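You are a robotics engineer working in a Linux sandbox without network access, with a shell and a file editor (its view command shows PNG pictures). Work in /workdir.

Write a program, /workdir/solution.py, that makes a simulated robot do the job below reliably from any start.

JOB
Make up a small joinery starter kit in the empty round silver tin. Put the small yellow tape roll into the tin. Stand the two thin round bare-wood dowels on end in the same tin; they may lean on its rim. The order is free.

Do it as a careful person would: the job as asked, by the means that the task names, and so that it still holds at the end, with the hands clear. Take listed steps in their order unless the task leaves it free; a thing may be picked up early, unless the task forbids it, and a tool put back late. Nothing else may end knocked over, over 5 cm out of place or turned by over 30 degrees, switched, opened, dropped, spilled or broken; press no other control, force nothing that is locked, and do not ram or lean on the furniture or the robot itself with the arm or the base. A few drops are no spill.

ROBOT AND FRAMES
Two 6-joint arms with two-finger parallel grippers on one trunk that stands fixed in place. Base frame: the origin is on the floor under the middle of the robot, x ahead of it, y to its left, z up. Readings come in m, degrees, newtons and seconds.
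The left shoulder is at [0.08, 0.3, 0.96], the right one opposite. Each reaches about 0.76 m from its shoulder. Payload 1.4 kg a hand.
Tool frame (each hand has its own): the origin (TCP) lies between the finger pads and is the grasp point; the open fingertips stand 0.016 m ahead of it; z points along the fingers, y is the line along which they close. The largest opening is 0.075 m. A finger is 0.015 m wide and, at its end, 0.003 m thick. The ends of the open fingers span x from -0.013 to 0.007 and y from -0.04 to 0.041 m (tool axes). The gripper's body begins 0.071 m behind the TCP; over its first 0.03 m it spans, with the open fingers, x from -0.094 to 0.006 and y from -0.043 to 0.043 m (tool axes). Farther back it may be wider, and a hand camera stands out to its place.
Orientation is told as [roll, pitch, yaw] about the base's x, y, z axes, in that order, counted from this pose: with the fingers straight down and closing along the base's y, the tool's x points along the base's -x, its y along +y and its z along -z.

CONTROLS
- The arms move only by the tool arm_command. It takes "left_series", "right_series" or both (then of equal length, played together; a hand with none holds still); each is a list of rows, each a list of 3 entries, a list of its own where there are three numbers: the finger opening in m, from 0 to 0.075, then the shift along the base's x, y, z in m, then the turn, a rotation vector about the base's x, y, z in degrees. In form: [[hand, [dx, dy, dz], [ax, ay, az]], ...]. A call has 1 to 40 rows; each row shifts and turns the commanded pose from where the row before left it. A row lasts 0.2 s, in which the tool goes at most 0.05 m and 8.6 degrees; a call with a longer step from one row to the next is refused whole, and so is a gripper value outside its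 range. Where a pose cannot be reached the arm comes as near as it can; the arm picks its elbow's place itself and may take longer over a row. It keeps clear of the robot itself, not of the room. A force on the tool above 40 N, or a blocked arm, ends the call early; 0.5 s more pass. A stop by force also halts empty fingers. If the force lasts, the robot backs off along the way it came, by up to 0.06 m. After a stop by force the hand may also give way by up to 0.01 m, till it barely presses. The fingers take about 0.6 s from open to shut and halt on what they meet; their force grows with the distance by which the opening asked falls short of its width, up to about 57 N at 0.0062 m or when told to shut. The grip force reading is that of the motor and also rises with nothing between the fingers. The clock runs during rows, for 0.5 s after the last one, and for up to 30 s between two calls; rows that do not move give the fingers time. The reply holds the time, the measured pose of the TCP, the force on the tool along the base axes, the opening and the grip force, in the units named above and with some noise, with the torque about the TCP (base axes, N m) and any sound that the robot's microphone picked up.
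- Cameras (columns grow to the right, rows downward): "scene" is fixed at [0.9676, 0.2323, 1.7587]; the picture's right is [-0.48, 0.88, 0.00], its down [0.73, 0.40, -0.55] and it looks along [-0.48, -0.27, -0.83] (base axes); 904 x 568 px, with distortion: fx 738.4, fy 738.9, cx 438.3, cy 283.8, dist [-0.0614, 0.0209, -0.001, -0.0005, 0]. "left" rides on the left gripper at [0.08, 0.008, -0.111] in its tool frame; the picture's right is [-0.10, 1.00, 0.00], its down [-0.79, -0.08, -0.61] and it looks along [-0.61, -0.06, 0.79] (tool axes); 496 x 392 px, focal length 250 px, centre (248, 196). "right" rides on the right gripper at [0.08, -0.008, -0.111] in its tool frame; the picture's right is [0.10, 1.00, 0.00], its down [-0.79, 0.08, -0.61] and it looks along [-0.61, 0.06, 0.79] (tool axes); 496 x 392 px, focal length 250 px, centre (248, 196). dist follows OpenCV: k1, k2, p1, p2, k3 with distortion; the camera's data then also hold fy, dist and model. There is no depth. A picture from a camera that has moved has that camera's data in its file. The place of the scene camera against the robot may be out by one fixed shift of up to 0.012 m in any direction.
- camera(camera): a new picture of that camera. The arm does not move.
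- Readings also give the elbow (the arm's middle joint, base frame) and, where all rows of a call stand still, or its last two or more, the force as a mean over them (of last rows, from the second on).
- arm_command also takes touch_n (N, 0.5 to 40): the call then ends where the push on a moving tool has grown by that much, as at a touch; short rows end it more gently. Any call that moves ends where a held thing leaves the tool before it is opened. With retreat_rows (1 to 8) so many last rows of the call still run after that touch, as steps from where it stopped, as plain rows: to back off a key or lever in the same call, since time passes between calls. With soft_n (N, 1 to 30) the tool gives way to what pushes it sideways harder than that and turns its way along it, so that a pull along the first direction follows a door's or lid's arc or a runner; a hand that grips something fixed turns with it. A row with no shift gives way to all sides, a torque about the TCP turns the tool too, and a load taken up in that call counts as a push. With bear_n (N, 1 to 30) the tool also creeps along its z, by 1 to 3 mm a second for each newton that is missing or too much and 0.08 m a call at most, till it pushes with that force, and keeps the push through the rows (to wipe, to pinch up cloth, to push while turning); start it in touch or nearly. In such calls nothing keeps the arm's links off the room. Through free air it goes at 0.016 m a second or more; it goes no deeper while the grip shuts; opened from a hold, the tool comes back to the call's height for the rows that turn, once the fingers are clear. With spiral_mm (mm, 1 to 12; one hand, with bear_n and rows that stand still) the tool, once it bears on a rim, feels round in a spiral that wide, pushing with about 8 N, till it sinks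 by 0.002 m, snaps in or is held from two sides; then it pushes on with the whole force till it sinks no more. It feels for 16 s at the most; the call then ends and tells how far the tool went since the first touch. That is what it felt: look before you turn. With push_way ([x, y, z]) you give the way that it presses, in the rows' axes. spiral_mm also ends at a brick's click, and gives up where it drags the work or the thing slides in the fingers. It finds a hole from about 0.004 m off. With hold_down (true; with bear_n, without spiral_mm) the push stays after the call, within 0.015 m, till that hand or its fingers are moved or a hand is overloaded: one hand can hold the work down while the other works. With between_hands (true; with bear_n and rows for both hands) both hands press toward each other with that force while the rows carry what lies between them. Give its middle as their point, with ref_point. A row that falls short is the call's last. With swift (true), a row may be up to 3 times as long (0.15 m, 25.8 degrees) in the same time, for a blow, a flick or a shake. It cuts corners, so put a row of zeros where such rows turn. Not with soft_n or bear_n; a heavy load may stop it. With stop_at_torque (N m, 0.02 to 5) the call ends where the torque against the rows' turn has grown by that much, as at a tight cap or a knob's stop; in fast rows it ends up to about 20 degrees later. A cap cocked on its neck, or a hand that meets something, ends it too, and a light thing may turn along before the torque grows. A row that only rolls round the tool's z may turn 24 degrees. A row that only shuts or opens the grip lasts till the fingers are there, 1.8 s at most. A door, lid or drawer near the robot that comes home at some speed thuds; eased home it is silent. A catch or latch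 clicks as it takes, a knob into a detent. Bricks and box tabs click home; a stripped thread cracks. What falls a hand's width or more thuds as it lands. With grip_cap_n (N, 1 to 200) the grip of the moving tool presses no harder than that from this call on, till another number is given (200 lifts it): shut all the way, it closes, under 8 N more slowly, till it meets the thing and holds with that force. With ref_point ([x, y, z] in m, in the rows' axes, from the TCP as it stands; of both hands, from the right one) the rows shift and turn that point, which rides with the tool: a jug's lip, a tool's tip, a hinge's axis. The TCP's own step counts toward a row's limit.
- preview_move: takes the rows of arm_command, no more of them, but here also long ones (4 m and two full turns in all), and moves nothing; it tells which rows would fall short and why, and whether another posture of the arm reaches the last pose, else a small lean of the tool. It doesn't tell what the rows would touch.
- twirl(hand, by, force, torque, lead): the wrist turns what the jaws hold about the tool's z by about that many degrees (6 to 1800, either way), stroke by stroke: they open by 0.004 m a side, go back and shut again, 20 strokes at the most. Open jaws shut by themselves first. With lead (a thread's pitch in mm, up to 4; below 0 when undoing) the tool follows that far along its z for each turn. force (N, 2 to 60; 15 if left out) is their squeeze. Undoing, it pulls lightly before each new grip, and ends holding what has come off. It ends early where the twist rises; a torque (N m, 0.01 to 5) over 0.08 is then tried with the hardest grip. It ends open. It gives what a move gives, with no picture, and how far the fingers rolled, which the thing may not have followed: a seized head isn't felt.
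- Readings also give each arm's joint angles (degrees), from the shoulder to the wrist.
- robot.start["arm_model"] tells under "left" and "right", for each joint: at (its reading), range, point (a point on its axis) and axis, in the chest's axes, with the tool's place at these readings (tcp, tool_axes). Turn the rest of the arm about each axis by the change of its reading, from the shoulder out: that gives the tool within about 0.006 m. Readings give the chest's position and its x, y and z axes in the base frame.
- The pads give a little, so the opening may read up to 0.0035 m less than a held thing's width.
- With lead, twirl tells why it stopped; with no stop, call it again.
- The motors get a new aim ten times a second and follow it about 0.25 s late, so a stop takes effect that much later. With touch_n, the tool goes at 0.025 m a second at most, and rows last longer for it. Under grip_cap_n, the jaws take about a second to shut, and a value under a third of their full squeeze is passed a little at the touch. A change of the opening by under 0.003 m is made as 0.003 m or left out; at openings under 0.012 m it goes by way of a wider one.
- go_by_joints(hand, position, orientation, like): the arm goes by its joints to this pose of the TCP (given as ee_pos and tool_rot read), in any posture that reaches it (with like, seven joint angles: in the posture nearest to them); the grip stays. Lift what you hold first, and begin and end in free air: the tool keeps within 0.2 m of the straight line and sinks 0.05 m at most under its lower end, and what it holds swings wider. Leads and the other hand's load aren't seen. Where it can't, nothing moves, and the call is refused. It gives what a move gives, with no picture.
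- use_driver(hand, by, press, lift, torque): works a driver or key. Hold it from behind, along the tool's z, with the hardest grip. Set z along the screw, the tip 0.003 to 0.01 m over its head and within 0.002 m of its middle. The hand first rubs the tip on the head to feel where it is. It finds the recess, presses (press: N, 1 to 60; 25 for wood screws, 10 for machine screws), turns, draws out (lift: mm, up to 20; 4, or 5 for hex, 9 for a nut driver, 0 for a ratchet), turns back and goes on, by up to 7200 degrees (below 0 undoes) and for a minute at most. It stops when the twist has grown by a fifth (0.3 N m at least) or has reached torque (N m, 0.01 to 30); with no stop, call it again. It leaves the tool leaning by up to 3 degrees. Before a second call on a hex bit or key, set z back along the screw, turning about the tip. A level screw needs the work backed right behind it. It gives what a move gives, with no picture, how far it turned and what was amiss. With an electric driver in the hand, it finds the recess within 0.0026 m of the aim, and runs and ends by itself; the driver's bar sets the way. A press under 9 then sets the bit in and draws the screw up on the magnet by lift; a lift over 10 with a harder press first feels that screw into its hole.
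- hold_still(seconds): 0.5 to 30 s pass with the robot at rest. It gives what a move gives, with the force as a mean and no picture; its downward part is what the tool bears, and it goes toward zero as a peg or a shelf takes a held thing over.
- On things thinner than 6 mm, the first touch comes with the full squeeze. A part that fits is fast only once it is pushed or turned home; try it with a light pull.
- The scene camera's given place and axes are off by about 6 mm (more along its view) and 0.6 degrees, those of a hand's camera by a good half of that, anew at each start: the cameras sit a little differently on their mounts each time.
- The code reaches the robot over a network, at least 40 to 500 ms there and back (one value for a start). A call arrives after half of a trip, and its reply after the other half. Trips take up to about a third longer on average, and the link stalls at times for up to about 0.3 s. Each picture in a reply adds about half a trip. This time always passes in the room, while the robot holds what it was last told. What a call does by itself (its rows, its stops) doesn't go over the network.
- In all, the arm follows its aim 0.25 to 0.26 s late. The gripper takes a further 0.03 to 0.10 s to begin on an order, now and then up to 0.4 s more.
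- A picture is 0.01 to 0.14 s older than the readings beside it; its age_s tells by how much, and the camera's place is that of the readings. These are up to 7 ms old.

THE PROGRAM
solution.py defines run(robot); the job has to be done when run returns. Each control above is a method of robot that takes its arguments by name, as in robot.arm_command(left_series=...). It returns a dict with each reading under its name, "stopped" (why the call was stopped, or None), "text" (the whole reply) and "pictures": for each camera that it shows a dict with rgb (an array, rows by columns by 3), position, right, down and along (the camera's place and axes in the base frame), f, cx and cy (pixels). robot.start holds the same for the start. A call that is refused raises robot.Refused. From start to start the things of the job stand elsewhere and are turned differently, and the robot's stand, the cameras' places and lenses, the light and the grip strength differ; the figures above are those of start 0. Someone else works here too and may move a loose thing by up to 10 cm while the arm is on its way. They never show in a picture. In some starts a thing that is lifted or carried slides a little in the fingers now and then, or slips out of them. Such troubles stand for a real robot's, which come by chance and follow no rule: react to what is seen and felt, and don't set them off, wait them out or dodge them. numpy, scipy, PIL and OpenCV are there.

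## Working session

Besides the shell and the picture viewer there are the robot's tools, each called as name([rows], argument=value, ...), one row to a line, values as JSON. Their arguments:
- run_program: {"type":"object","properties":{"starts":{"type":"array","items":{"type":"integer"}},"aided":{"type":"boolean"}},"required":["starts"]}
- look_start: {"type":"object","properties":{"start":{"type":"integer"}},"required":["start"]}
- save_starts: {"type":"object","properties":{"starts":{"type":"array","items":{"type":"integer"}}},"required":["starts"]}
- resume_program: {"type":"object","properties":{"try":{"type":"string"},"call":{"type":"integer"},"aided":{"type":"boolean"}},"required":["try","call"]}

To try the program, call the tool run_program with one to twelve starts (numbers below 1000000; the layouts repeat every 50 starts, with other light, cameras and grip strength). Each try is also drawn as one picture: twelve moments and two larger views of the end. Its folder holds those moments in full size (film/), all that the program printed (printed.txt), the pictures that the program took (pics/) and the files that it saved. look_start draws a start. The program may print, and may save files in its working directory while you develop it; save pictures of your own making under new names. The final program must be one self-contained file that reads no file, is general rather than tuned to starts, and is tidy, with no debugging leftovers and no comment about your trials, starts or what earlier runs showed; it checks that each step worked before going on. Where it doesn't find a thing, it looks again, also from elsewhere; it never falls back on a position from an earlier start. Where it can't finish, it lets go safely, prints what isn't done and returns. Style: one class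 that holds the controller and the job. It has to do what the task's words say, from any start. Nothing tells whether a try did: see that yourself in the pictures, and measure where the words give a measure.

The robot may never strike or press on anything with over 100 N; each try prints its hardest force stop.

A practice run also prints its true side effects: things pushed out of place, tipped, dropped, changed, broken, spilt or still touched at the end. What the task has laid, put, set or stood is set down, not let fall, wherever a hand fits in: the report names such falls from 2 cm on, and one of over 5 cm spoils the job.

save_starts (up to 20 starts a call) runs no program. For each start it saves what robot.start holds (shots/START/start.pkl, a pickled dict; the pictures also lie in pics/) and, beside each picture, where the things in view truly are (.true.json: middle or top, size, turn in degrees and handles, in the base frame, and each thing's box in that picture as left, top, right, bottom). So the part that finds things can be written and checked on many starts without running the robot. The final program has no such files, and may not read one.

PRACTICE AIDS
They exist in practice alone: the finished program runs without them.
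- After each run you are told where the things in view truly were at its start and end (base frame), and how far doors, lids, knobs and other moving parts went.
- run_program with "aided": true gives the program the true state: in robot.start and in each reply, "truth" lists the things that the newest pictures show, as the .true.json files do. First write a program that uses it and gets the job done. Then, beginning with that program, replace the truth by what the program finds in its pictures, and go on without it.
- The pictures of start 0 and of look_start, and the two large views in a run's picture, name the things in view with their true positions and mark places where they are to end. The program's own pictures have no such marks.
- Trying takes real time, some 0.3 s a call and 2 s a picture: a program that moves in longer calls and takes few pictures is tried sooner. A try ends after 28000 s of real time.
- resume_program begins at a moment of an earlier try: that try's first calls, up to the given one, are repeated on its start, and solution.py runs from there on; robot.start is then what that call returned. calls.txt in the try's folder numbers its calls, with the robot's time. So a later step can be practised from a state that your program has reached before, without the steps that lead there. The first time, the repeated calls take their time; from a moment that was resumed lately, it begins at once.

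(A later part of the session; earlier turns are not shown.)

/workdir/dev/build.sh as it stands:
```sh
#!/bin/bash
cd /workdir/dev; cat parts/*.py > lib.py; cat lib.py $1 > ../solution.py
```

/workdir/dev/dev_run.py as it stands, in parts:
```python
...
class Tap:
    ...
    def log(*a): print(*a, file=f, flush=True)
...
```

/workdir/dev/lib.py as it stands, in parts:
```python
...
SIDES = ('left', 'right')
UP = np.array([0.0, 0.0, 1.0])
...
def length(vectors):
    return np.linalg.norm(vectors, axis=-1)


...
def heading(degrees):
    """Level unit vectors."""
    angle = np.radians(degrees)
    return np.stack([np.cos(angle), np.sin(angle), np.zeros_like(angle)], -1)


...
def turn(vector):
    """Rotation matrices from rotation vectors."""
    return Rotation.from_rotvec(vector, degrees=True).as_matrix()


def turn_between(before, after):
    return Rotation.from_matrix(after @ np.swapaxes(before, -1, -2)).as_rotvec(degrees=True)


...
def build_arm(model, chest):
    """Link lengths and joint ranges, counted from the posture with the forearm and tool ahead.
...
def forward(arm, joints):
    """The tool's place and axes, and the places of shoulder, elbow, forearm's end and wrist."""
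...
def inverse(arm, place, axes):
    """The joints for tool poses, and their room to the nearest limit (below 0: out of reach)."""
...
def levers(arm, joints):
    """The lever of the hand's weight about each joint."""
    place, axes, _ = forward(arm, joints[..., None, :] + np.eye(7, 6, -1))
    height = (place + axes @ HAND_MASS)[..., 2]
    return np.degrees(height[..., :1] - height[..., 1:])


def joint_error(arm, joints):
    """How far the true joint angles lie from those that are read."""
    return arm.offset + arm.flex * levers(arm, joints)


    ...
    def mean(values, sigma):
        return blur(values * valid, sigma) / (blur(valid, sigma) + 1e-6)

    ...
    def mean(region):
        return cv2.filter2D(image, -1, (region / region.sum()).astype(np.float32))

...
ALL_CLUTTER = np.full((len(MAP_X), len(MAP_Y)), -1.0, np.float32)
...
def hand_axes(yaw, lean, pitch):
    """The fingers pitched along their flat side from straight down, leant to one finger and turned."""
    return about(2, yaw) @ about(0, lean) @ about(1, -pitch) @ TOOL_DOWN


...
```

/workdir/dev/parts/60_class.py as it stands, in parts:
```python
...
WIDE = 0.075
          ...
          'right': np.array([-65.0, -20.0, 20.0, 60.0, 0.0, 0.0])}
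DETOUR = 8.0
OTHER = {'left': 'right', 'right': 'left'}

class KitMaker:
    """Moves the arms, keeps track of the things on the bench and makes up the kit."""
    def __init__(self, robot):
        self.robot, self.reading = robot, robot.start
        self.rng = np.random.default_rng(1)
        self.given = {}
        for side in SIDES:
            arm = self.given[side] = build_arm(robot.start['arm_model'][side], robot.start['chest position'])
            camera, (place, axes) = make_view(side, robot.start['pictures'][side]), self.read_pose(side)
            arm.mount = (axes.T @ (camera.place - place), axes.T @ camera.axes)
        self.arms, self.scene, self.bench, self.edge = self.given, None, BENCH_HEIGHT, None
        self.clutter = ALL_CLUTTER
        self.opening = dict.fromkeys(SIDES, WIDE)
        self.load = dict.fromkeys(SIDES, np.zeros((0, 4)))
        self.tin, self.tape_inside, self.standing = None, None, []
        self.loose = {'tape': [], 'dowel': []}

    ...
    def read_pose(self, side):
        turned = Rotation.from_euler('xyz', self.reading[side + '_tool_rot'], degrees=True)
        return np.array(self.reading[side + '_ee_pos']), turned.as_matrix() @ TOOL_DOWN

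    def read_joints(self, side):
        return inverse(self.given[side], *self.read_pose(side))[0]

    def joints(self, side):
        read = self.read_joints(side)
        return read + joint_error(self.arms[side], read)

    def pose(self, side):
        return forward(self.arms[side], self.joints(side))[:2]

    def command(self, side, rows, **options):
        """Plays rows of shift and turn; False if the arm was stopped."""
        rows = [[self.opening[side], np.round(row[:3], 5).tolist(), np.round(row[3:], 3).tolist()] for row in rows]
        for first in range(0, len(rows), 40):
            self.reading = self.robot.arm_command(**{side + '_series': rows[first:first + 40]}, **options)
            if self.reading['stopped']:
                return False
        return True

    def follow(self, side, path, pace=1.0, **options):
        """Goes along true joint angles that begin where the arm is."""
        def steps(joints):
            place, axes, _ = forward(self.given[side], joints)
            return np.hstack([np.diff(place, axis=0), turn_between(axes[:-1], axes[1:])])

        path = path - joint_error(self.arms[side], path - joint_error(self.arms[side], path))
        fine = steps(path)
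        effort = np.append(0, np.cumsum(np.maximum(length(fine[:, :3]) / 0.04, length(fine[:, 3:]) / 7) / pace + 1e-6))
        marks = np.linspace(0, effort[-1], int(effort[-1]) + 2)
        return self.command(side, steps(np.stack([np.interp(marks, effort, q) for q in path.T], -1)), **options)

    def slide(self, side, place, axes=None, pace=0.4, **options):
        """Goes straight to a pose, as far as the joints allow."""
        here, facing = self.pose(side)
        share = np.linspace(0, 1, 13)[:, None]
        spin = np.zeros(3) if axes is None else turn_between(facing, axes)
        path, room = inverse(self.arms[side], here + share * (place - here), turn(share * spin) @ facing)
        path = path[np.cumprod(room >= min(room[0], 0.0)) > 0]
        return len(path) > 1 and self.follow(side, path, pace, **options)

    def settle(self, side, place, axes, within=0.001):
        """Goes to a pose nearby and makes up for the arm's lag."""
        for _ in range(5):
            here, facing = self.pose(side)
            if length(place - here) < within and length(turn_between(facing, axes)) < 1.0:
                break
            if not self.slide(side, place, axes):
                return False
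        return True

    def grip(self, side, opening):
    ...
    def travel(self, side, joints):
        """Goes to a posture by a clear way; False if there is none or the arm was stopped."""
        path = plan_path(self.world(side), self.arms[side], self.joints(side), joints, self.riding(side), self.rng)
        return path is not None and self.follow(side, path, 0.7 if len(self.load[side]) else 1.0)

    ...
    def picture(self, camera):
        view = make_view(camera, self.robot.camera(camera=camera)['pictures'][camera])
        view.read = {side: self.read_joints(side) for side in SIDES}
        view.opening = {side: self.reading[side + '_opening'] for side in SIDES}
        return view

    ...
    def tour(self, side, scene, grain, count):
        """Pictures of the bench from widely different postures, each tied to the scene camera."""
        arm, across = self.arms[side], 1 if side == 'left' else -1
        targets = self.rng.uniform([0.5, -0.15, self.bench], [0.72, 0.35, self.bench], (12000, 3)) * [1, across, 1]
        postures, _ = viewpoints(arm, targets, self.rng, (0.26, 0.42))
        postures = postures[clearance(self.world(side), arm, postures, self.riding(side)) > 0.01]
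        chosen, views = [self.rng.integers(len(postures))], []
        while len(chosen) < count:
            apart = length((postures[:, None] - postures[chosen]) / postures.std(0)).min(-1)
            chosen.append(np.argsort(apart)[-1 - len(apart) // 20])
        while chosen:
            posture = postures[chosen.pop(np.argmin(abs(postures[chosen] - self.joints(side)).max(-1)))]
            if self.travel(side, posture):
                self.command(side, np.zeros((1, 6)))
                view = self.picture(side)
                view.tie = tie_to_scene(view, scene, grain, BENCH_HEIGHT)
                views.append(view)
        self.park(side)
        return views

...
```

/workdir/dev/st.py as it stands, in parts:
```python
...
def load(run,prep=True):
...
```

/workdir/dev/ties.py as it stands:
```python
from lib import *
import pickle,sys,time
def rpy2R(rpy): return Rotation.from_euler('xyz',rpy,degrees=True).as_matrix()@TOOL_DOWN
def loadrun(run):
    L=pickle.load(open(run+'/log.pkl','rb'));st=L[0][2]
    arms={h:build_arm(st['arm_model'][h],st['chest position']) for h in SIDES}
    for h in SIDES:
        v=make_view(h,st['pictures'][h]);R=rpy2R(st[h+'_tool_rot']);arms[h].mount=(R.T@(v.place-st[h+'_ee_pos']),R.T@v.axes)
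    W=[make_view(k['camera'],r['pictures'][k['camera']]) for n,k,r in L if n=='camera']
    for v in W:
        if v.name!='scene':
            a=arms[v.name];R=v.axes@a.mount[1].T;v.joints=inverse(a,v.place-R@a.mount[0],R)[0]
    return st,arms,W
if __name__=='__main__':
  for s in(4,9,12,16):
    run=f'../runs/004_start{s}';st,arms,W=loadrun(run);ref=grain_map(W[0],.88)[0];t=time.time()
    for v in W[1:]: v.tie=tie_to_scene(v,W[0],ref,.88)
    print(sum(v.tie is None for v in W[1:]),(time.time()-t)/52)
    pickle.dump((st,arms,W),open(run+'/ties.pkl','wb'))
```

```bash
cd /workdir/runs/006_start7; head -c 1500 calls.txt; echo; sed -n 148,152p calls.txt | cut -c1-300; awk '/< survey/{f=1} f' trace.txt | sed -n '150,$p' | grep -v '^  #' | cut -c1-220 | grep -v -e 'find_tin' -e '^> grip' -e hover -e '^> plan' -e search -e '^> take' -e '^> survey'| head -70
```

```text
1 1.4 s arm_command
2 2.7 s arm_command
3 5.9 s arm_command
4 7.3 s arm_command
5 8.6 s arm_command
6 12.6 s arm_command
7 12.7 s camera
8 16.7 s arm_command
9 17.6 s arm_command
10 17.7 s camera
11 20.4 s arm_command
12 21.2 s arm_command
13 21.4 s camera
14 23.3 s arm_command
15 24.2 s arm_command
16 24.3 s camera
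17 26.8 s arm_command
18 27.6 s arm_command
19 27.8 s camera
20 29.8 s arm_command
21 30.6 s arm_command
22 30.8 s camera
23 33.8 s arm_command
24 34.6 s arm_command
25 34.8 s camera
26 38.0 s arm_command
27 38.9 s arm_command
28 39.0 s camera
29 42.5 s arm_command
30 43.4 s arm_command
31 43.5 s camera
32 48.1 s arm_command
33 49.0 s arm_command
34 49.1 s camera
35 52.0 s arm_command
36 52.9 s arm_command
37 53.0 s camera
38 55.9 s arm_command
39 56.8 s arm_command
40 56.9 s camera
41 60.5 s arm_command
42 61.3 s arm_command
43 61.5 s camera
44 64.0 s arm_command
45 64.9 s arm_command
46 65.0 s camera
47 71.6 s arm_command
48 74.6 s arm_command
49 75.5 s arm_command
50 75.6 s camera
51 78.0 s arm_command
52 78.8 s arm_command
53 78.9 s camera
54 81.7 s arm_command
55 82.6 s arm_command
56 82.7 s camera
57 88.3 s arm_command
58 89.1 s arm_command
59 89.3 s camera
60 92.8 s arm_command
61 93.6 s arm_command
62 93.7 s camera
63 96.6 s arm_command
64 97.4 s arm_command
65 97.6 s camera
66 104.3 s arm_command
67 107.9 s arm_command
68 108.8 s arm_command
69 108.9 s camera
70 112.0 s arm_command
71 112.8 s arm_command
72 113.0 s camera
73 115.8 s arm_command
74 116.6 s
148 242.6 s arm_command
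149 245.6 s arm_command
150 246.6 s arm_command
151 246.7 s camera
152 248.4 s arm_command
< grip #238 0.0153 cpu 0.0
< take #240 True cpu 0.2
> deliver #240 right tape [[0.005,0.022,0.022],[-0.003,0.022,0.005]]
    fit_resting tin [('[0.477,-0.115,0.92]', 0.61)]
> find_in_hand #249 right tape [[0.005,0.022,0.022],[-0.003,0.022,0.005]]
< find_in_hand #249 [[0.003,0.022,0.021],[-0.003,0.023,0.003]] cpu 1.0
> set_tape #249 right [[0.003,0.022,0.021],[-0.003,0.023,0.003]] R(cost=2.941,fall=0.01696,room=0.006894)
> come_down #249 right R(cost=2.941,fall=0.01696,room=0.006894)
  settled [0.5, 0.3, 0.4] [ 0.1 -0.1  0.1]
  settled [-0.4, 0.6, -0.2] [-0.1  0.   0. ]
  settled [-0.6, -0.2, 0.3] [-0.1 -0.2 -0. ]
< come_down #258 0.006845 cpu 0.0
< grip #259 0.0234 cpu 0.0
< set_tape #262 True cpu 0.0
< deliver #262 True cpu 1.5
    fit_resting tin [('[0.481,-0.114,0.92]', 0.25)]
    fit_resting tin [('[0.48,-0.112,0.92]', 0.21)]
    fit_resting tin [('[0.48,-0.113,0.92]', 0.23)]
< survey #327 tin [0.477,-0.115,0.883] tape [] in None lying ['[0.435,0.14,0.888]', '[0.575,0.067,0.888]'] standing [] cpu 9
< plan #327 R(cost=1.287,side=left,grasp=R(cost=0.5684,key=[0,16,0.115],held=[[0.112,0.0,-0.019],[-0.023,0.0,0.019]]),aside=None) cpu 0.4
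< plan #327 R(cost=2.026,side=left,grasp=R(cost=1.24,key=[180,24,0.126],held=[[-0.114,-0.0,0.064],[0.014,0.0,0.008]]),aside=None) cpu 0.2
< grip #328 0.0297 cpu 0.0
  settled [1.2, -0.2, 0.4] [-0.2 -0.2 -0.1]
    fit_resting dowel [('[0.437,0.139,0.888]', 0.98)]
  settled [0.6, -0.9, -1.4] [ 0.2 -0.1  0.2]
    fit_resting dowel [('[0.44,0.141,0.888]', 0.95)]
  settled [0.6, -0.3, 0.3] [ 0.1 -0.  -0.2]
< grip #338 0.0084 cpu 0.0
< take #340 True cpu 0.1
> deliver #340 left dowel [[0.112,0.0,-0.019],[-0.023,0.0,0.019]]
    fit_resting tin [('[0.472,-0.118,0.92]', 0.18)]
    fit_resting tin [('[0.475,-0.118,0.92]', 0.22)]
    fit_resting tin [('[0.485,-0.116,0.92]', 0.21)]
    fit_resting tin [('[0.479,-0.114,0.92]', 0.21)]
    fit_resting tin [('[0.476,-0.117,0.92]', 0.26)]
    fit_resting tin [('[0.48,-0.114,0.92]', 0.16)]
< deliver #399 False cpu 6.1
> lay_down #399 left dowel R(cost=0.5684,key=[0,16,0.115],held=[[0.112,0.0,-0.019],[-0.023,0.0,0.019]])
  settled [-0.5, 0.3, -3.4] [-0.   0.2  0.1]
< grip #408 0.0297 cpu 0.0
< lay_down #410 None cpu 0.2
    fit_resting tin [('[0.478,-0.112,0.92]', 0.27)]
    fit_resting tin [('[0.479,-0.112,0.92]', 0.17)]
    fit_resting tin [('[0.479,-0.112,0.92]', 0.18)]
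< survey #474 tin [0.477,-0.115,0.883] tape [] in None lying ['[0.575,0.067,0.888]'] standing [] cpu 10
< plan #474 R(cost=2.026,side=left,grasp=R(cost=1.24,key=[180,24,0.126],held=[[-0.114,-0.0,0.064],[0.014,0.0,0.008]]),aside=None) cpu 0.1
< grip #475 0.0297 cpu 0.0
  settled [2.2, -1.5, 0.8] [-0.1 -0.4 -0.2]
    fit_resting dowel [('[0.575,0.067,0.888]', 0.76)]
  settled [-1.5, -1.4, 0.6] [-0.2 -0.1  0.1]
    fit_resting dowel [('[0.578,0.064,0.888]', 0.74)]
  settled [-0.8, -0.2, -0.1] [-0.2  0.3 -0.1]
< grip #484 0.0084 cpu 0.0
! #486 stopped in row 4 (left hand): the held thing left the tool; the commanded pose is now the measured one {'stopped in row 4 (left hand)': 'the held thing left the tool; the commanded pose is now the measured one'}
< take #486 False cpu 0.1
    fit_resting tin [('[0.479,-0.112,0.92]', 0.22)]
    fit_resting tin [('[0.479,-0.113,0.92]', 0.22)]
    fit_resting tin [('[0.48,-0.113,0.92]', 0.26)]
< survey #550 tin [0.477,-0.115,0.883] tape [] in None lying [] standing [] cpu 10
```

```bash
cd /workdir/dev; cat > t9.py <<'E'
from ties import *
np.set_printoptions(precision=2,suppress=True,linewidth=170)
for s in (4,9,12,16):
    L=pickle.load(open(f'../runs/004_start{s}/log.pkl','rb'));st=L[0][2]
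    for h in SIDES:
        arm=build_arm(st['arm_model'][h],st['chest position'])
        p,R=np.array(st[h+'_ee_pos']),rpy2R(st[h+'_tool_rot']);D=[]
        for n,k,r in L[1:]:
            if n=='arm_command' and h+'_series' in k:
                q0=inverse(arm,p,R)[0]
                for o,d,a in k[h+'_series']: p=p+d;R=turn(a)@R
                qc=inverse(arm,p,R)[0];qr=inverse(arm,np.array(r[h+'_ee_pos']),rpy2R(r[h+'_tool_rot']))[0]
                D.append((qc-q0,qc-qr,qc))
        dq,e,q=np.array(D).transpose(1,0,2)
        out=[]
        for j in range(6):
            m=abs(dq[:,j])>3;A=np.c_[np.sign(dq[m,j]),np.ones(m.sum()),levers(arm,q[m])[:,j]-levers(arm,q[m])[:,j].mean()];x=np.linalg.lstsq(A,e[m,j],rcond=None)[0];out.append([*x,(e[m,j]-A@x).std()])
        print(s,h,'dead',np.array(out)[:,0],'bias',np.array(out)[:,1],'res',np.array(out)[:,3],'raw',e.std(0))
print(np.c_[dq[:,1],e[:,1],dq[:,2],e[:,2],dq[:,3],e[:,3],dq[:,0],e[:,0]])
E
python3 t9.py
```

```text
4 left dead [0.28 0.47 0.33 0.41 0.24 0.34] bias [ 0.06 -0.04 -0.01 -0.08  0.01  0.05] res [0.23 0.46 0.68 0.35 0.2  0.2 ] raw [0.35 0.64 0.77 0.58 0.46 0.38]
4 right dead [0.15 0.39 0.34 0.4  0.24 0.31] bias [-0.01  0.13 -0.28 -0.15 -0.02  0.04] res [0.21 0.31 0.49 0.33 0.19 0.19] raw [0.25 0.5  0.67 0.55 0.34 0.37]
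9 left dead [0.1  0.49 0.47 0.23 0.29 0.15] bias [-0.01  0.03 -0.01 -0.05 -0.04  0.  ] res [0.2  0.22 0.33 0.36 0.16 0.35] raw [0.22 0.54 0.55 0.45 0.43 0.38]
9 right dead [0.25 0.45 0.51 0.42 0.22 0.33] bias [ 0.01  0.09 -0.13  0.05  0.02 -0.02] res [0.22 0.31 0.48 0.36 0.17 0.22] raw [0.33 0.54 0.72 0.59 0.39 0.37]
12 left dead [0.24 0.41 0.45 0.22 0.42 0.19] bias [ 0.07  0.05 -0.21  0.07  0.01  0.04] res [0.1  0.26 0.41 0.27 0.17 0.1 ] raw [0.26 0.5  0.6  0.36 0.45 0.24]
12 right dead [0.24 0.44 0.21 0.29 0.37 0.27] bias [ 0.01 -0.04  0.15 -0.21 -0.06  0.11] res [0.11 0.2  0.43 0.34 0.13 0.16] raw [0.26 0.42 0.49 0.41 0.38 0.3 ]
16 left dead [0.12 0.48 0.49 0.29 0.37 0.34] bias [ 0.1   0.08 -0.24  0.07 -0.1   0.11] res [0.16 0.32 0.51 0.36 0.2  0.18] raw [0.2  0.59 0.68 0.5  0.44 0.37]
16 right dead [0.16 0.53 0.5  0.48 0.33 0.38] bias [ 0.07  0.15 -0.08 -0.09 -0.03  0.01] res [0.16 0.25 0.44 0.25 0.15 0.2 ] raw [0.22 0.56 0.65 0.51 0.38 0.41]
[[ -5.3   -0.18 -20.96  -0.78  26.46   0.16   0.23   0.1 ]
 [-14.01  -0.75   1.19   0.86  -7.17  -0.7  -28.53  -0.16]
 [ 41.29   0.06 -50.23   0.38   6.78   0.37  62.83   0.15]
 [-25.87  -0.58  28.67   0.62  -5.68  -0.5    6.6    0.27]
 [-34.21  -0.4   44.41   0.56 -24.11  -0.43 -14.21  -0.54]
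 [  2.96   0.37   1.21   0.25 -16.38  -0.83  -0.04  -0.21]
 [ 19.45   0.54 -25.95  -0.68  10.41   0.41  17.5    0.07]
 [  5.02   0.85   5.93  -0.08   6.59   0.59 -38.34  -0.2 ]
 [-20.07  -0.26  12.15   0.06  -0.63   0.22 -10.39  -0.13]
 [ 37.11   0.1  -42.95   0.53  12.98  -0.28  27.27  -0.02]
 [ -2.85  -1.04   8.64   0.79 -11.06  -0.53   2.65   0.05]
 [ -8.59  -0.13  -2.13  -0.49  20.87   0.61 -25.19  -0.2 ]
 [-22.71  -0.18  42.72   0.52 -25.49  -0.57  -9.13  -0.02]
 [ 65.49   0.31 -88.66   0.2   32.21   0.23  48.82   0.15]
 [-50.61  -0.29  71.41   0.38 -34.65  -0.41  -9.01   0.18]
 [-12.59   0.03  -6.22  -1.12  23.48   0.61 -18.33   0.11]
 [ 22.04   0.9  -18.27  -0.89   6.69   0.62  26.9    0.09]
 [-24.4   -0.57  42.93   0.76 -41.14  -0.77 -43.91  -0.15]
 [ 43.21   0.81 -48.44  -0.57  16.22   0.07  27.82   0.42]
 [-12.63  -0.28  10.45  -0.23  -1.06   0.26   5.16   0.27]
 [ -3.    -0.46  -4.    -0.88  12.53   0.58 -16.3    0.01]
 [-27.1   -0.16  20.22   0.46   3.67   0.18   6.3    0.5 ]
 [ 24.64   0.69 -21.46  -0.78  -2.63  -0.12  -0.56  -0.2 ]
 [-10.84  -0.21  30.27   0.22 -25.57  -0.27 -14.99  -0.02]
 [ 13.71   0.86 -27.54  -1.07  36.93   0.9   30.56   0.34]
 [  6.06   0.85  -7.44  -1.01   0.67   0.33  -4.64  -0.07]
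 [-22.37  -0.53  21.77   0.63 -19.86  -0.89   2.67   0.32]
 [ 51.41   0.87 -54.56  -0.72   7.39   0.41  13.91   0.27]
 [-54.54  -0.62  57.09   0.52  10.83   0.5  -73.94  -0.04]]
```

```bash
cd /workdir/dev; python3 - <<'E'
p='parts/60_class.py';s=open(p).read()
a=s.index("    def command(");b=s.index("    def slide(")
s=s[:a]+'''    def command(self, side, rows, **options):
        """Plays rows of shift and turn and keeps track of the commanded pose; False if the arm was stopped."""
        for first in range(0, len(rows), 40):
            part = np.round(rows[first:first + 40], 6)
            series = [[self.opening[side], row[:3].tolist(), row[3:].tolist()] for row in part]
            self.reading = self.robot.arm_command(**{side + '_series': series}, **options)
            if self.reading['stopped'] or any('out of reach' in key for key in self.reading):
                self.aim[side] = self.read_pose(side)
                return False
            for row in part:
                self.aim[side] = self.aim[side][0] + row[:3], turn(row[3:]) @ self.aim[side][1]
        return True

    def follow(self, side, path, pace=1.0, free=True, **options):
        """Goes along true joint angles that begin where the arm is.

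        Friction holds each joint back, so its command leads by the lag that it last showed in that direction.
        """
        def steps(joints):
            place, axes, _ = forward(self.given[side], joints)
            return np.hstack([np.diff(place, axis=0), turn_between(axes[:-1], axes[1:])])

        def spaced(joints, pace):
            fine = steps(joints)
            effort = np.maximum(length(fine[:, :3]) / 0.035, length(fine[:, 3:]) / 6) / pace
            effort = np.append(0, np.cumsum(effort + 1e-6))
            marks = np.linspace(0, 1, int(1.5 * effort[-1]) + 3)
            return np.stack([np.interp(marks * marks * (3 - 2 * marks), effort / effort[-1], q) for q in joints.T], -1)

        path = spaced(path - joint_error(self.arms[side], path - joint_error(self.arms[side], path)), pace)
        lags, before = self.lags[side], self.read_joints(side)
        trend = np.array([path[min(k + 1, len(path) - 1)] - path[max(k - 3, 0)] for k in range(1, len(path))])
        lead = lags.mean(0) + (lags[1] - lags[0]) / 2 * np.clip(trend / 0.05, -1, 1)
        aims = np.vstack([inverse(self.given[side], *self.aim[side])[0], path[1:] + lead])
        rows = [row / count for row in steps(aims)
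                for count in [int(max(length(row[:3]) / 0.048, length(row[3:]) / 8.3)) + 1] for _ in range(count)]
        done = self.command(side, np.array(rows), **options)
        if done and free and pace <= 0.5:
            lag, moved = aims[-1] - self.read_joints(side), self.read_joints(side) - before
            for k in np.flatnonzero((abs(moved) > 0.1) & (moved * trend[-1] > 0) & (abs(trend[-1]) > 0.05)):
                lags[int(moved[k] > 0), k] += 0.6 * (np.clip(lag[k], -1.8, 1.8) - lags[int(moved[k] > 0), k])
        return done

'''+s[b:]
s=s.replace("        self.opening = dict.fromkeys(SIDES, WIDE)\n","        self.aim = {side: self.read_pose(side) for side in SIDES}\n        self.lags = {side: np.array([-USUAL_LAG, USUAL_LAG]) for side in SIDES}\n        self.opening = dict.fromkeys(SIDES, WIDE)\n")
s=s.replace("DETOUR = 8.0\n","USUAL_LAG = np.array([0.25, 0.7, 0.7, 0.5, 0.35, 0.35])\nDETOUR = 8.0\n")
s=s.replace("""        view.opening = {side""","""        if camera in SIDES:
            offset, tilt = self.given[camera].mount
            axes = view.axes @ tilt.T
            view.read[camera] = inverse(self.given[camera], view.place - axes @ offset, axes)[0]
        view.opening = {side""")
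s=s.replace("                self.command(side, np.zeros((1, 6)))\n","")
open(p,'w').write(s)
E
cat > dev_track.py <<'E'


def run(robot):
    np.set_printoptions(precision=2,suppress=True,linewidth=200)
    k=KitMaker(robot);k.clutter=-ALL_CLUTTER;side='right';f=open('trace.txt','w')
    p,R=k.pose(side);k.slide(side,p+.15*UP)
    out=[]
    for c,pitch in(([.45,-.25,1.06],22),([.66,-.1,1.06],60)):
        R=hand_axes(10,0,pitch);c=np.array(c);k.travel(side,inverse(k.arms[side],c,R)[0]);print('travel',(k.pose(side)[0]-c)*1e3,file=f)
        for d in([0,0,0],[0,0,0],[0,0,.05],[0,0,.05],[0,0,.02],[0,0,.0],[0,0,.0],[.003,0,0],[.003,0,0],[0,.003,0],[0,.003,0],[0,0,.003],[0,0,.003],[0,0,.03],[0,0,.01],[0,0,0],[-.02,0,0],[0,.02,0],[0,0,0],[0,0,0]):
            k.slide(side,c+d,R,pace=.3);e=(k.pose(side)[0]-c-d)*1e3;out.append(length(e));print(d,e,turn_between(R,k.pose(side)[1]),k.lags[side].ravel(),k.reading['time'],file=f)
        p=k.pose(side)[0];k.reading=robot.hold_still(seconds=5);print('creep',(k.pose(side)[0]-p)*1e3,file=f)
    print(np.percentile(out,[50,90,100]))
E
./build.sh dev_track.py
```

```text
(no output)
```

run_program(starts=[0,3], aided=true)

```text
start 0: the program ran to its end; ended at 69 s after 45 calls; force stops 0; side effects: none; picture: runs/007_start0/film.png
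truly, at the start (base frame, m): insulating tape middle [0.711, -0.218, 0.889], turned -136.0 degrees; scrap tin middle [0.71, -0.065, 0.918], turned 69.0 degrees; beech dowel middle [0.582, 0.242, 0.885], turned 21.0 degrees; beech dowel middle [0.593, 0.095, 0.885], turned 166.0 degrees; pencil middle [0.595, -0.45, 0.884], turned -90.0 degrees; blast gate middle [0.569, 0.53, 0.64], slid to 0.0 (shut 0.0, open 0.07)
truly, at the end (base frame, m): insulating tape middle [0.711, -0.218, 0.889], turned -136.0 degrees; scrap tin middle [0.71, -0.065, 0.918], turned 69.0 degrees; beech dowel middle [0.582, 0.242, 0.885], turned 21.0 degrees; beech dowel middle [0.593, 0.095, 0.885], turned 166.0 degrees; meter switch middle [0.845, -0.359, 0.91], slid to 0.0 (shut 0.0, open 0.012); blast gate middle [0.569, 0.53, 0.64], slid to 0.0 (shut 0.0, open 0.07); pencil middle [0.595, -0.45, 0.884], turned -90.0 degrees; moisture meter middle [0.845, -0.406, 0.893], turned -90.0 degrees
truly, parts that move: blast gate slides from 0 (shut) to 70 (open) mm: 0 at the start, 0 to 0 on the way, 0 at the end; meter switch slides from 0 (shut) to 12 (open) mm: 0 at the start, 0 to 0 on the way, 0 at the end
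[ 1.46  8.21 31.07]

start 3: the program ran to its end; ended at 83 s after 45 calls; force stops 0; side effects: none; picture: runs/007_start3/film.png
truly, at the start (base frame, m): insulating tape middle [0.563, -0.224, 0.889], turned 142.0 degrees; scrap tin middle [0.699, -0.124, 0.918], turned 147.0 degrees; beech dowel middle [0.614, 0.187, 0.885], turned 142.0 degrees; beech dowel middle [0.682, 0.005, 0.885], turned 14.0 degrees; pencil middle [0.595, -0.45, 0.884], turned -90.0 degrees; blast gate middle [0.569, 0.53, 0.64], slid to 0.0 (shut 0.0, open 0.07)
truly, at the end (base frame, m): insulating tape middle [0.563, -0.224, 0.889], turned 142.0 degrees; scrap tin middle [0.699, -0.124, 0.918], turned 147.0 degrees; beech dowel middle [0.614, 0.187, 0.885], turned 142.0 degrees; beech dowel middle [0.682, 0.005, 0.885], turned 14.0 degrees; meter switch middle [0.845, -0.359, 0.91], slid to 0.0 (shut 0.0, open 0.012); blast gate middle [0.569, 0.53, 0.64], slid to 0.0 (shut 0.0, open 0.07); moisture meter middle [0.845, -0.406, 0.893], turned -90.0 degrees; pencil middle [0.595, -0.45, 0.884], turned -90.0 degrees
truly, parts that move: blast gate slides from 0 (shut) to 70 (open) mm: 0 at the start, 0 to 0 on the way, 0 at the end; meter switch slides from 0 (shut) to 12 (open) mm: 0 at the start, 0 to 0 on the way, 0 at the end
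[ 2.24  7.81 26.2 ]
```

```bash
cd /workdir/runs; cat 007_start0/trace.txt
```

```text
travel [2.8 1.4 2.7]
[0, 0, 0] [ 0.1 -1.  -0.1] [-0.05  0.3  -0.2 ] [-0.17 -0.7  -0.32 -0.5  -0.33 -0.35  0.25  0.49  0.7   0.14  0.35  0.32] 7.0
[0, 0, 0] [-0.4  1.2 -3.7] [-0.05  0.3   0.3 ] [-0.17 -0.66 -0.32 -0.16 -0.33 -0.28  0.14  0.49  0.14  0.14  0.35  0.32] 8.0
[0, 0, 0.05] [  0.1  -0.5 -14.1] [-0.09 -0.02 -0.24] [-0.13 -0.66 -0.67 -0.16 -0.33 -0.28  0.14  0.64  0.14  0.38  0.35  0.32] 10.0
[0, 0, 0.05] [  1.    0.1 -13.4] [-0.09 -0.02 -0.14] [-0.13 -0.66 -0.97 -0.16 -0.33 -0.28  0.14  0.66  0.14  0.66  0.35  0.32] 11.0
[0, 0, 0.02] [-0.1 -0.1  1.3] [0.07 0.11 0.14] [-0.13 -0.84 -0.97 -0.52 -0.33 -0.19  0.14  0.66  0.62  0.66  0.26  0.32] 12.4
[0, 0, 0.0] [-0.6  0.3 -0.2] [-0.13  0.18 -0.04] [-0.13 -0.88 -0.97 -0.65 -0.24 -0.19  0.14  0.66  0.67  0.66  0.26  0.26] 14.1
[0, 0, 0.0] [-1.1 -0.1 -0.5] [ 0.22 -0.16  0.28] [-0.07 -0.54 -0.97 -0.32 -0.24 -0.02  0.14  0.66  0.11  0.66  0.06  0.26] 15.1
[0.003, 0, 0] [-0.4  0.8  1.3] [0.09 0.02 0.14] [-0.07 -0.54 -0.73 -0.32 -0.3  -0.02  0.14  0.63  0.11  0.46  0.06  0.27] 16.1
[0.003, 0, 0] [ 0.2 -0.2  1.4] [-0.15 -0.23 -0.08] [-0.07 -0.51 -0.73 -0.35 -0.18 -0.02  0.14  0.63  0.23  0.46  0.06  0.27] 17.1
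[0, 0.003, 0] [ 0.7 -1.  -1.2] [ 0.  0. -0.] [-0.07 -0.52 -0.73 -0.19 -0.18 -0.02  0.24  0.63  0.08  0.46  0.06  0.37] 18.1
[0, 0.003, 0] [ 0.6 -0.8 -1.1] [-0.02  0.1   0.  ] [-0.07 -0.52 -0.76 -0.19 -0.18 -0.02  0.24  0.63  0.08  0.51  0.06  0.37] 19.1
[0, 0, 0.003] [-0.2  0.1 -0.4] [-0.02  0.1  -0.1 ] [-0.08 -0.52 -0.78 -0.19 -0.18 -0.09  0.24  0.61  0.08  0.49  0.06  0.37] 20.1
[0, 0, 0.003] [0.1 0.4 0.3] [-0.07 -0.11 -0.14] [-0.08 -0.52 -0.78 -0.19 -0.18 -0.09  0.24  0.61  0.08  0.49  0.06  0.37] 21.1
[0, 0, 0.03] [ 0.3  0.9 -0.5] [-0.02  0.1  -0.1 ] [-0.08 -0.52 -0.68 -0.19 -0.18 -0.09  0.24  0.5   0.08  0.45  0.06  0.37] 22.7
[0, 0, 0.01] [ 0.2  0.6 -0.2] [ 0.  -0.  -0.1] [-0.08 -0.55 -0.68 -0.17 -0.18 -0.09  0.24  0.5   0.1   0.45  0.06  0.37] 24.1
[0, 0, 0] [0.4 0.3 0.6] [ 0.02 -0.1  -0.1 ] [-0.08 -0.59 -0.68 -0.19 -0.18 -0.09  0.24  0.5   0.22  0.45  0.06  0.37] 25.3
[-0.02, 0, 0] [-0.5  0.8 -0.5] [ 0.02 -0.1   0.1 ] [-0.08 -0.44 -0.68 -0.01 -0.17 -0.09  0.16  0.5  -0.06  0.45  0.06  0.35] 26.8
[0, 0.02, 0] [-0.8 -1.6  1.7] [ 0.22 -0.17 -0.12] [-0.08 -0.44 -0.76 -0.01 -0.31 -0.09  0.34  0.71 -0.06  0.43  0.06  0.4 ] 28.6
[0, 0, 0] [-0.2 -0.6  0.5] [-0.24 -0.25 -0.01] [-0.1  -0.27 -0.76  0.13 -0.31 -0.06  0.34  0.71 -0.24  0.43  0.22  0.4 ] 30.0
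[0, 0, 0] [-0.3  0.2  0. ] [-0.   0.  -0.3] [-0.1  -0.27 -0.82  0.13 -0.31 -0.06  0.34  0.76 -0.24  0.45  0.3   0.2 ] 31.0
creep [ 0.2 -0.1  0.1]
travel [-2.1  1.8  1.5]
[0, 0, 0] [-0.7  0.4  0.4] [-0.07  0.09  0.11] [-0.14 -0.27 -0.74  0.13 -0.31 -0.06  0.34  0.77 -0.24  0.45  0.28  0.2 ] 40.8
[0, 0, 0] [ 0.  -0.3 -0.7] [-0.13 -0.12 -0.06] [-0.14 -0.27 -0.74  0.45 -0.31 -0.06  0.34  0.77 -0.65  0.45  0.28  0.2 ] 41.8
[0, 0, 0.05] [ -0.9   1.3 -29.2] [-0.05  0.3   0.1 ] [-0.14 -0.27 -1.38  0.45 -0.31 -0.06  0.34  1.16 -0.65  1.    0.28  0.2 ] 43.7
[0, 0, 0.05] [ -0.5   2.  -31. ] [-0.29  0.76  0.14] [-0.14 -0.27 -0.92  0.45 -0.31 -0.06  0.34  0.72 -0.65  0.66  0.28  0.2 ] 44.7
[0, 0, 0.02] [-1.1 -0.1 -2.8] [-0.17  0.68  0.01] [-0.14 -0.54 -0.92 -0.13 -0.31 -0.06  0.34  0.72 -0.23  0.66  0.28  0.2 ] 45.7
[0, 0, 0.0] [-0.   0.3 -3.8] [-0.29  0.46 -0.05] [-0.14 -0.79 -0.92 -0.33 -0.31 -0.04  0.34  0.72 -0.1   0.66  0.28  0.2 ] 47.1
[0, 0, 0.0] [ 0.1 -0.2 -1.1] [-0.05 -0.01  0.01] [-0.14 -0.71 -0.92 -0.12 -0.31 -0.04  0.34  0.72 -0.38  0.66  0.28  0.2 ] 48.1
[0.003, 0, 0] [-1.6  0.5  0.8] [0.05 0.01 0.19] [-0.14 -0.71 -1.38 -0.12 -0.31 -0.04  0.34  1.04 -0.38  0.81  0.2   0.2 ] 49.1
[0.003, 0, 0] [-0.3 -0.9  1. ] [ 0.02 -0.1  -0.1 ] [-0.11 -0.71 -1.59 -0.12 -0.29 -0.04  0.34  1.21 -0.38  0.81  0.2   0.2 ] 50.1
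[0, 0.003, 0] [ 0.6 -0.1 -2.7] [-0.02  0.1   0.1 ] [-0.11 -0.72 -1.59  0.16 -0.37 -0.04  0.38  1.21 -0.7   0.81  0.2   0.24] 51.1
[0, 0.003, 0] [ 0.4 -0.1 -1.2] [0.05 0.01 0.19] [-0.11 -0.72 -1.72  0.16 -0.37 -0.04  0.38  1.21 -0.7   1.03  0.2   0.24] 52.1
[0, 0, 0.003] [ 0.1 -0.2  4.9] [ 0.05 -0.3   0.  ] [-0.1  -0.72 -0.92  0.16 -0.37 -0.01  0.38  1.21 -0.7   0.54  0.2   0.24] 53.1
[0, 0, 0.003] [-0.6  1.5  5.3] [ 0.15 -0.28  0.17] [-0.1  -0.72 -0.92  0.16 -0.37 -0.01  0.38  1.21 -0.7   0.54  0.2   0.24] 54.1
[0, 0, 0.03] [ 0.7  0.1 -7.6] [-0.01 -0.21 -0.19] [-0.1  -0.72 -1.45  0.16 -0.37 -0.01  0.38  1.56 -0.7   1.3   0.2   0.24] 55.5
[0, 0, 0.01] [-1.  -0.5 -4.3] [-0.34  0.75 -0.15] [-0.1  -0.92 -1.45 -0.25 -0.37 -0.01  0.38  1.56 -0.59  1.3   0.2   0.24] 56.7
[0, 0, 0] [-0.   0.4  7.1] [ 0.3  -0.86 -0.04] [-0.1  -0.63 -1.45 -0.08 -0.37 -0.01  0.38  1.56 -0.51  1.3   0.2   0.24] 57.7
[-0.02, 0, 0] [-0.3  1.8  1.1] [ 0.17 -0.38  0.27] [-0.1  -0.45 -1.45  0.32 -0.45 -0.01  0.3   1.56 -0.84  1.3   0.2   0.28] 59.3
[0, 0.02, 0] [-1.1 -0.6 -3.2] [-0.52  0.31  0.02] [-0.1  -0.45 -1.66  0.32 -0.32 -0.01  0.26  1.71 -0.84  1.47  0.2   0.45] 60.9
[0, 0, 0] [0.5 0.1 0.5] [ 0.03  0.11 -0.21] [-0.12 -0.75 -1.66 -0.09 -0.32 -0.12  0.26  1.71 -0.2   1.47  0.3   0.45] 62.3
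[0, 0, 0] [0.4 0.4 0.6] [ 0.03  0.11 -0.21] [-0.12 -0.75 -1.66 -0.09 -0.32 -0.12  0.26  1.71 -0.2   1.47  0.3   0.45] 63.3
creep [ 0.  -0.1  0.3]
```

```bash
cd /workdir/dev; sed -i 's/(abs(moved) > 0.1) \& (moved/(abs(moved) > 0.6) \& (moved/' parts/60_class.py
cat > dev_track.py <<'E'


def run(robot):
    np.set_printoptions(precision=2,suppress=True,linewidth=200)
    k=KitMaker(robot);k.clutter=-ALL_CLUTTER;side='right';f=open('trace.txt','w')
    p,R=k.pose(side);k.slide(side,p+.15*UP)
    out=[];rng=np.random.default_rng(0);arm=k.arms[side]
    for n in range(8):
        r=[.4,.5,.6,.68][n%4]
        while 1:
            c=arm.base*[1,1,0]+r*heading(rng.uniform(-60,-20))+.95*UP;R=hand_axes(rng.uniform(-180,180),rng.uniform(-20,20),rng.uniform(-10,80))
            if min(inverse(arm,c+h*UP,R)[1] for h in(0,.095))>4: break
        k.travel(side,inverse(arm,c+.095*UP,R)[0]);print(r,'travel',(k.pose(side)[0]-c-.095*UP)*1e3,file=f);E=[]
        for d in(.095,.06,.03,.012,0,0,0,.03,.095):
            k.slide(side,c+d*UP,R,pace=.3);e=(k.pose(side)[0]-c-d*UP)*1e3;E.append(length(e));print(d,e.round(1),end=' ',file=f)
        print('\n   ',k.lags[side].ravel(),file=f);out.append(E)
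    print(np.median(out,0),np.max(out,0))
E
./build.sh dev_track.py
```

```text
(no output)
```

run_program(starts=[0,7], aided=true)

```text
start 0: the program ran to its end; ended at 143 s after 81 calls; force stops 0; side effects: none; picture: runs/008_start0/film.png
truly, at the start (base frame, m): insulating tape middle [0.711, -0.218, 0.889], turned -136.0 degrees; scrap tin middle [0.71, -0.065, 0.918], turned 69.0 degrees; beech dowel middle [0.582, 0.242, 0.885], turned 21.0 degrees; beech dowel middle [0.593, 0.095, 0.885], turned 166.0 degrees; pencil middle [0.595, -0.45, 0.884], turned -90.0 degrees; blast gate middle [0.569, 0.53, 0.64], slid to 0.0 (shut 0.0, open 0.07)
truly, at the end (base frame, m): insulating tape middle [0.711, -0.218, 0.889], turned -136.0 degrees; scrap tin middle [0.71, -0.065, 0.918], turned 69.0 degrees; beech dowel middle [0.582, 0.242, 0.885], turned 21.0 degrees; beech dowel middle [0.593, 0.095, 0.885], turned 166.0 degrees; pencil middle [0.595, -0.45, 0.884], turned -90.0 degrees; tape measure middle [0.86, -0.79, 0.913], turned -60.0 degrees; moisture meter middle [0.845, -0.406, 0.893], turned -90.0 degrees; meter switch middle [0.845, -0.359, 0.91], slid to 0.0 (shut 0.0, open 0.012); blast gate middle [0.569, 0.53, 0.64], slid to 0.0 (shut 0.0, open 0.07); hardwood sample board middle [1.0, -0.46, 0.891], turned -87.0 degrees
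truly, parts that move: blast gate slides from 0 (shut) to 70 (open) mm: 0 at the start, 0 to 0 on the way, 0 at the end; meter switch slides from 0 (shut) to 12 (open) mm: 0 at the start, 0 to 0 on the way, 0 at the end
[2.49 1.71 2.61 1.94 1.63 2.1  2.08 3.32 1.53] [6.28 4.02 5.3  5.99 5.04 4.71 3.42 3.99 3.85]

start 7: the program ran to its end; ended at 146 s after 81 calls; force stops 0; side effects: none; picture: runs/008_start7/film.png
truly, at the start (base frame, m): insulating tape middle [0.504, -0.29, 0.889], turned 127.0 degrees; scrap tin middle [0.477, -0.112, 0.918], turned -111.0 degrees; beech dowel middle [0.435, 0.143, 0.885], turned -152.0 degrees; beech dowel middle [0.576, 0.069, 0.885], turned 125.0 degrees; pencil middle [0.445, -0.45, 0.884], turned -90.0 degrees; blast gate middle [0.419, 0.53, 0.64], slid to 0.0 (shut 0.0, open 0.07); meter switch middle [0.695, -0.359, 0.91], slid to 0.0 (shut 0.0, open 0.012); moisture meter middle [0.695, -0.406, 0.893], turned -90.0 degrees
truly, at the end (base frame, m): insulating tape middle [0.504, -0.29, 0.889], turned 127.0 degrees; scrap tin middle [0.477, -0.112, 0.918], turned -111.0 degrees; beech dowel middle [0.435, 0.143, 0.885], turned -152.0 degrees; beech dowel middle [0.576, 0.069, 0.885], turned 125.0 degrees; sanding block middle [0.72, -0.66, 0.895], turned -10.0 degrees; tape measure middle [0.71, -0.79, 0.913], turned -60.0 degrees; moisture meter middle [0.695, -0.406, 0.893], turned -90.0 degrees; foam waxing pad middle [0.89, -0.64, 0.894]; hardwood sample board middle [0.85, -0.46, 0.891], turned -87.0 degrees; meter switch middle [0.695, -0.359, 0.91], slid to 0.0 (shut 0.0, open 0.012); paint brush middle [0.91, -0.74, 0.888], turned 10.0 degrees; pencil middle [0.445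, -0.45, 0.884], turned -90.0 degrees; blast gate middle [0.419, 0.53, 0.64], slid to 0.0 (shut 0.0, open 0.07); wax tin middle [1.01, -0.52, 0.897], turned -90.0 degrees; oil pot middle [1.06, -0.66, 0.915], turned -90.0 degrees
truly, parts that move: blast gate slides from 0 (shut) to 70 (open) mm: 0 at the start, 0 to 0 on the way, 0 at the end; meter switch slides from 0 (shut) to 12 (open) mm: 0 at the start, 0 to 0 on the way, 0 at the end
[2.08 2.3  1.57 1.84 3.04 3.04 3.53 2.43 1.47] [ 3.65  3.7   2.44  3.33 12.25 13.53 14.47  4.93  3.99]
```

```bash
cd /workdir/runs; cat 008_start7/trace.txt
```

```text
0.4 travel [ 4.08 -0.27  0.2 ]
0.095 [-2.   1.1 -2.8] 0.06 [ 0.8 -0.6  0.7] 0.03 [0.4 1.1 1.2] 0.012 [-1.4 -1.  -0.9] 0 [0.9 1.1 0.3] 0 [ 0.2 -0.3  0.7] 0 [1.  0.7 0.6] 0.03 [ 1.1 -1.1  1. ] 0.095 [-0.3  0.  -2.4] 
    [-0.25 -0.5  -0.5  -0.32 -0.35 -0.35  0.25  0.57  0.24  0.36  0.35  0.35]
0.5 travel [-0.24 -0.77  0.4 ]
0.095 [1.5 1.2 0.4] 0.06 [-0.1 -1.7  1.7] 0.03 [1.3 1.2 0.5] 0.012 [-1.4 -1.8 -1.1] 0 [0.2 1.1 2.7] 0 [-1.  -0.7  2.9] 0 [0.6 1.4 3. ] 0.03 [-0.4 -0.1 -2.1] 0.095 [ 0.3  0.  -0.2] 
    [-0.25 -0.68 -0.61 -1.09 -0.35 -0.35  0.25  0.85  0.61  0.6   0.35  0.35]
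0.6 travel [ 0.17  0.19 -0.6 ]
0.095 [ 1.4 -1.8 -0.6] 0.06 [ 0.7  0.5 -2.5] 0.03 [-0.4 -0.7 -1.3] 0.012 [ 1.2  1.3 -0.1] 0 [-0.7 -0.8 -1.8] 0 [ 0.9  2.2 -1.3] 0 [-1.9 -1.  -1.4] 0.03 [ 1.7  1.7 -1. ] 0.095 [-0.2 -1.7 -3.6] 
    [-0.25 -0.99 -0.16 -0.87 -0.35 -0.35  0.25  0.69  0.67 -0.12  0.35  0.35]
0.68 travel [-0.67  1.39  1.  ]
0.095 [ 0.1  0.9 -2. ] 0.06 [-0.4  0.1  0.7] 0.03 [1.1 0.9 0.4] 0.012 [-1.  -0.  -0.3] 0 [ 1.8  0.5 12.1] 0 [ 1.7 -0.7 13.4] 0 [ 0.7 -2.1 14.3] 0.03 [ 1.5  1.5 -0.8] 0.095 [-0.3  1.3 -1.9] 
    [-0.25 -0.94 -0.86 -0.41 -0.35 -0.35  0.25  0.9   0.12  0.57  0.35  0.35]
0.4 travel [-0.34  0.16  5.  ]
0.095 [ 1.3 -1.  -1.1] 0.06 [1.2 1.8 2.5] 0.03 [ 0.9 -0.2  0.6] 0.012 [ 0.4  0.4 -0.9] 0 [-0.1 -0.2  1.2] 0 [1.6 0.7 2.1] 0 [ 0.1 -0.   2.2] 0.03 [1.6 0.9 4.6] 0.095 [-0.3  0.5 -1.5] 
    [-0.25 -0.56 -0.52 -1.03 -0.35 -0.35  0.25  0.53  0.58  0.2   0.35  0.35]
0.5 travel [1.32 1.11 0.7 ]
0.095 [0.5 0.2 0.3] 0.06 [ 0.  -0.3  0.9] 0.03 [-0.7  0.9 -0.7] 0.012 [ 0.6 -0.1  1.3] 0 [ 0.2 -0.7 12.1] 0 [ 0.6  0.1 12.4] 0 [-0.4 -1.8 12.9] 0.03 [0.1 0.3 0.9] 0.095 [-0.2  0.1 -0.3] 
    [-0.25 -0.53 -0.69 -0.84 -0.35 -0.49  0.25  0.63  0.53  0.6   0.35  0.35]
0.6 travel [-0.12  0.93  2.3 ]
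0.095 [ 0.1 -1.4  0.7] 0.06 [-0.6  1.1 -1.8] 0.03 [-1.  -0.6  1.1] 0.012 [0.4 0.2 3.3] 0 [-0.7 -1.   2.9] 0 [-0.6  2.4  1.5] 0 [ 0.2 -3.   2.2] 0.03 [ 0.8  0.2 -3.2] 0.095 [-0.1 -0.3  1.2] 
    [-0.25 -0.72 -0.19 -0.41 -0.02 -0.49  0.25  0.63  0.16  0.19  0.35  0.35]
0.68 travel [0.12 1.34 3.8 ]
0.095 [-1.4 -2.2  2.6] 0.06 [1.  1.  3.4] 0.03 [-0.5 -1.5  1.9] 0.012 [0.2 1.3 1.4] 0 [-0.4 -1.4 11. ] 0 [ 1.3  1.2 12.1] 0 [ 0.1 -1.5 12.3] 0.03 [ 0.2  1.9 -4.1] 0.095 [-0.9  0.  -1. ] 
    [-0.25 -0.74 -0.63 -0.58 -0.02 -0.49  0.25  0.87  0.35  0.39  0.35  0.35]
```

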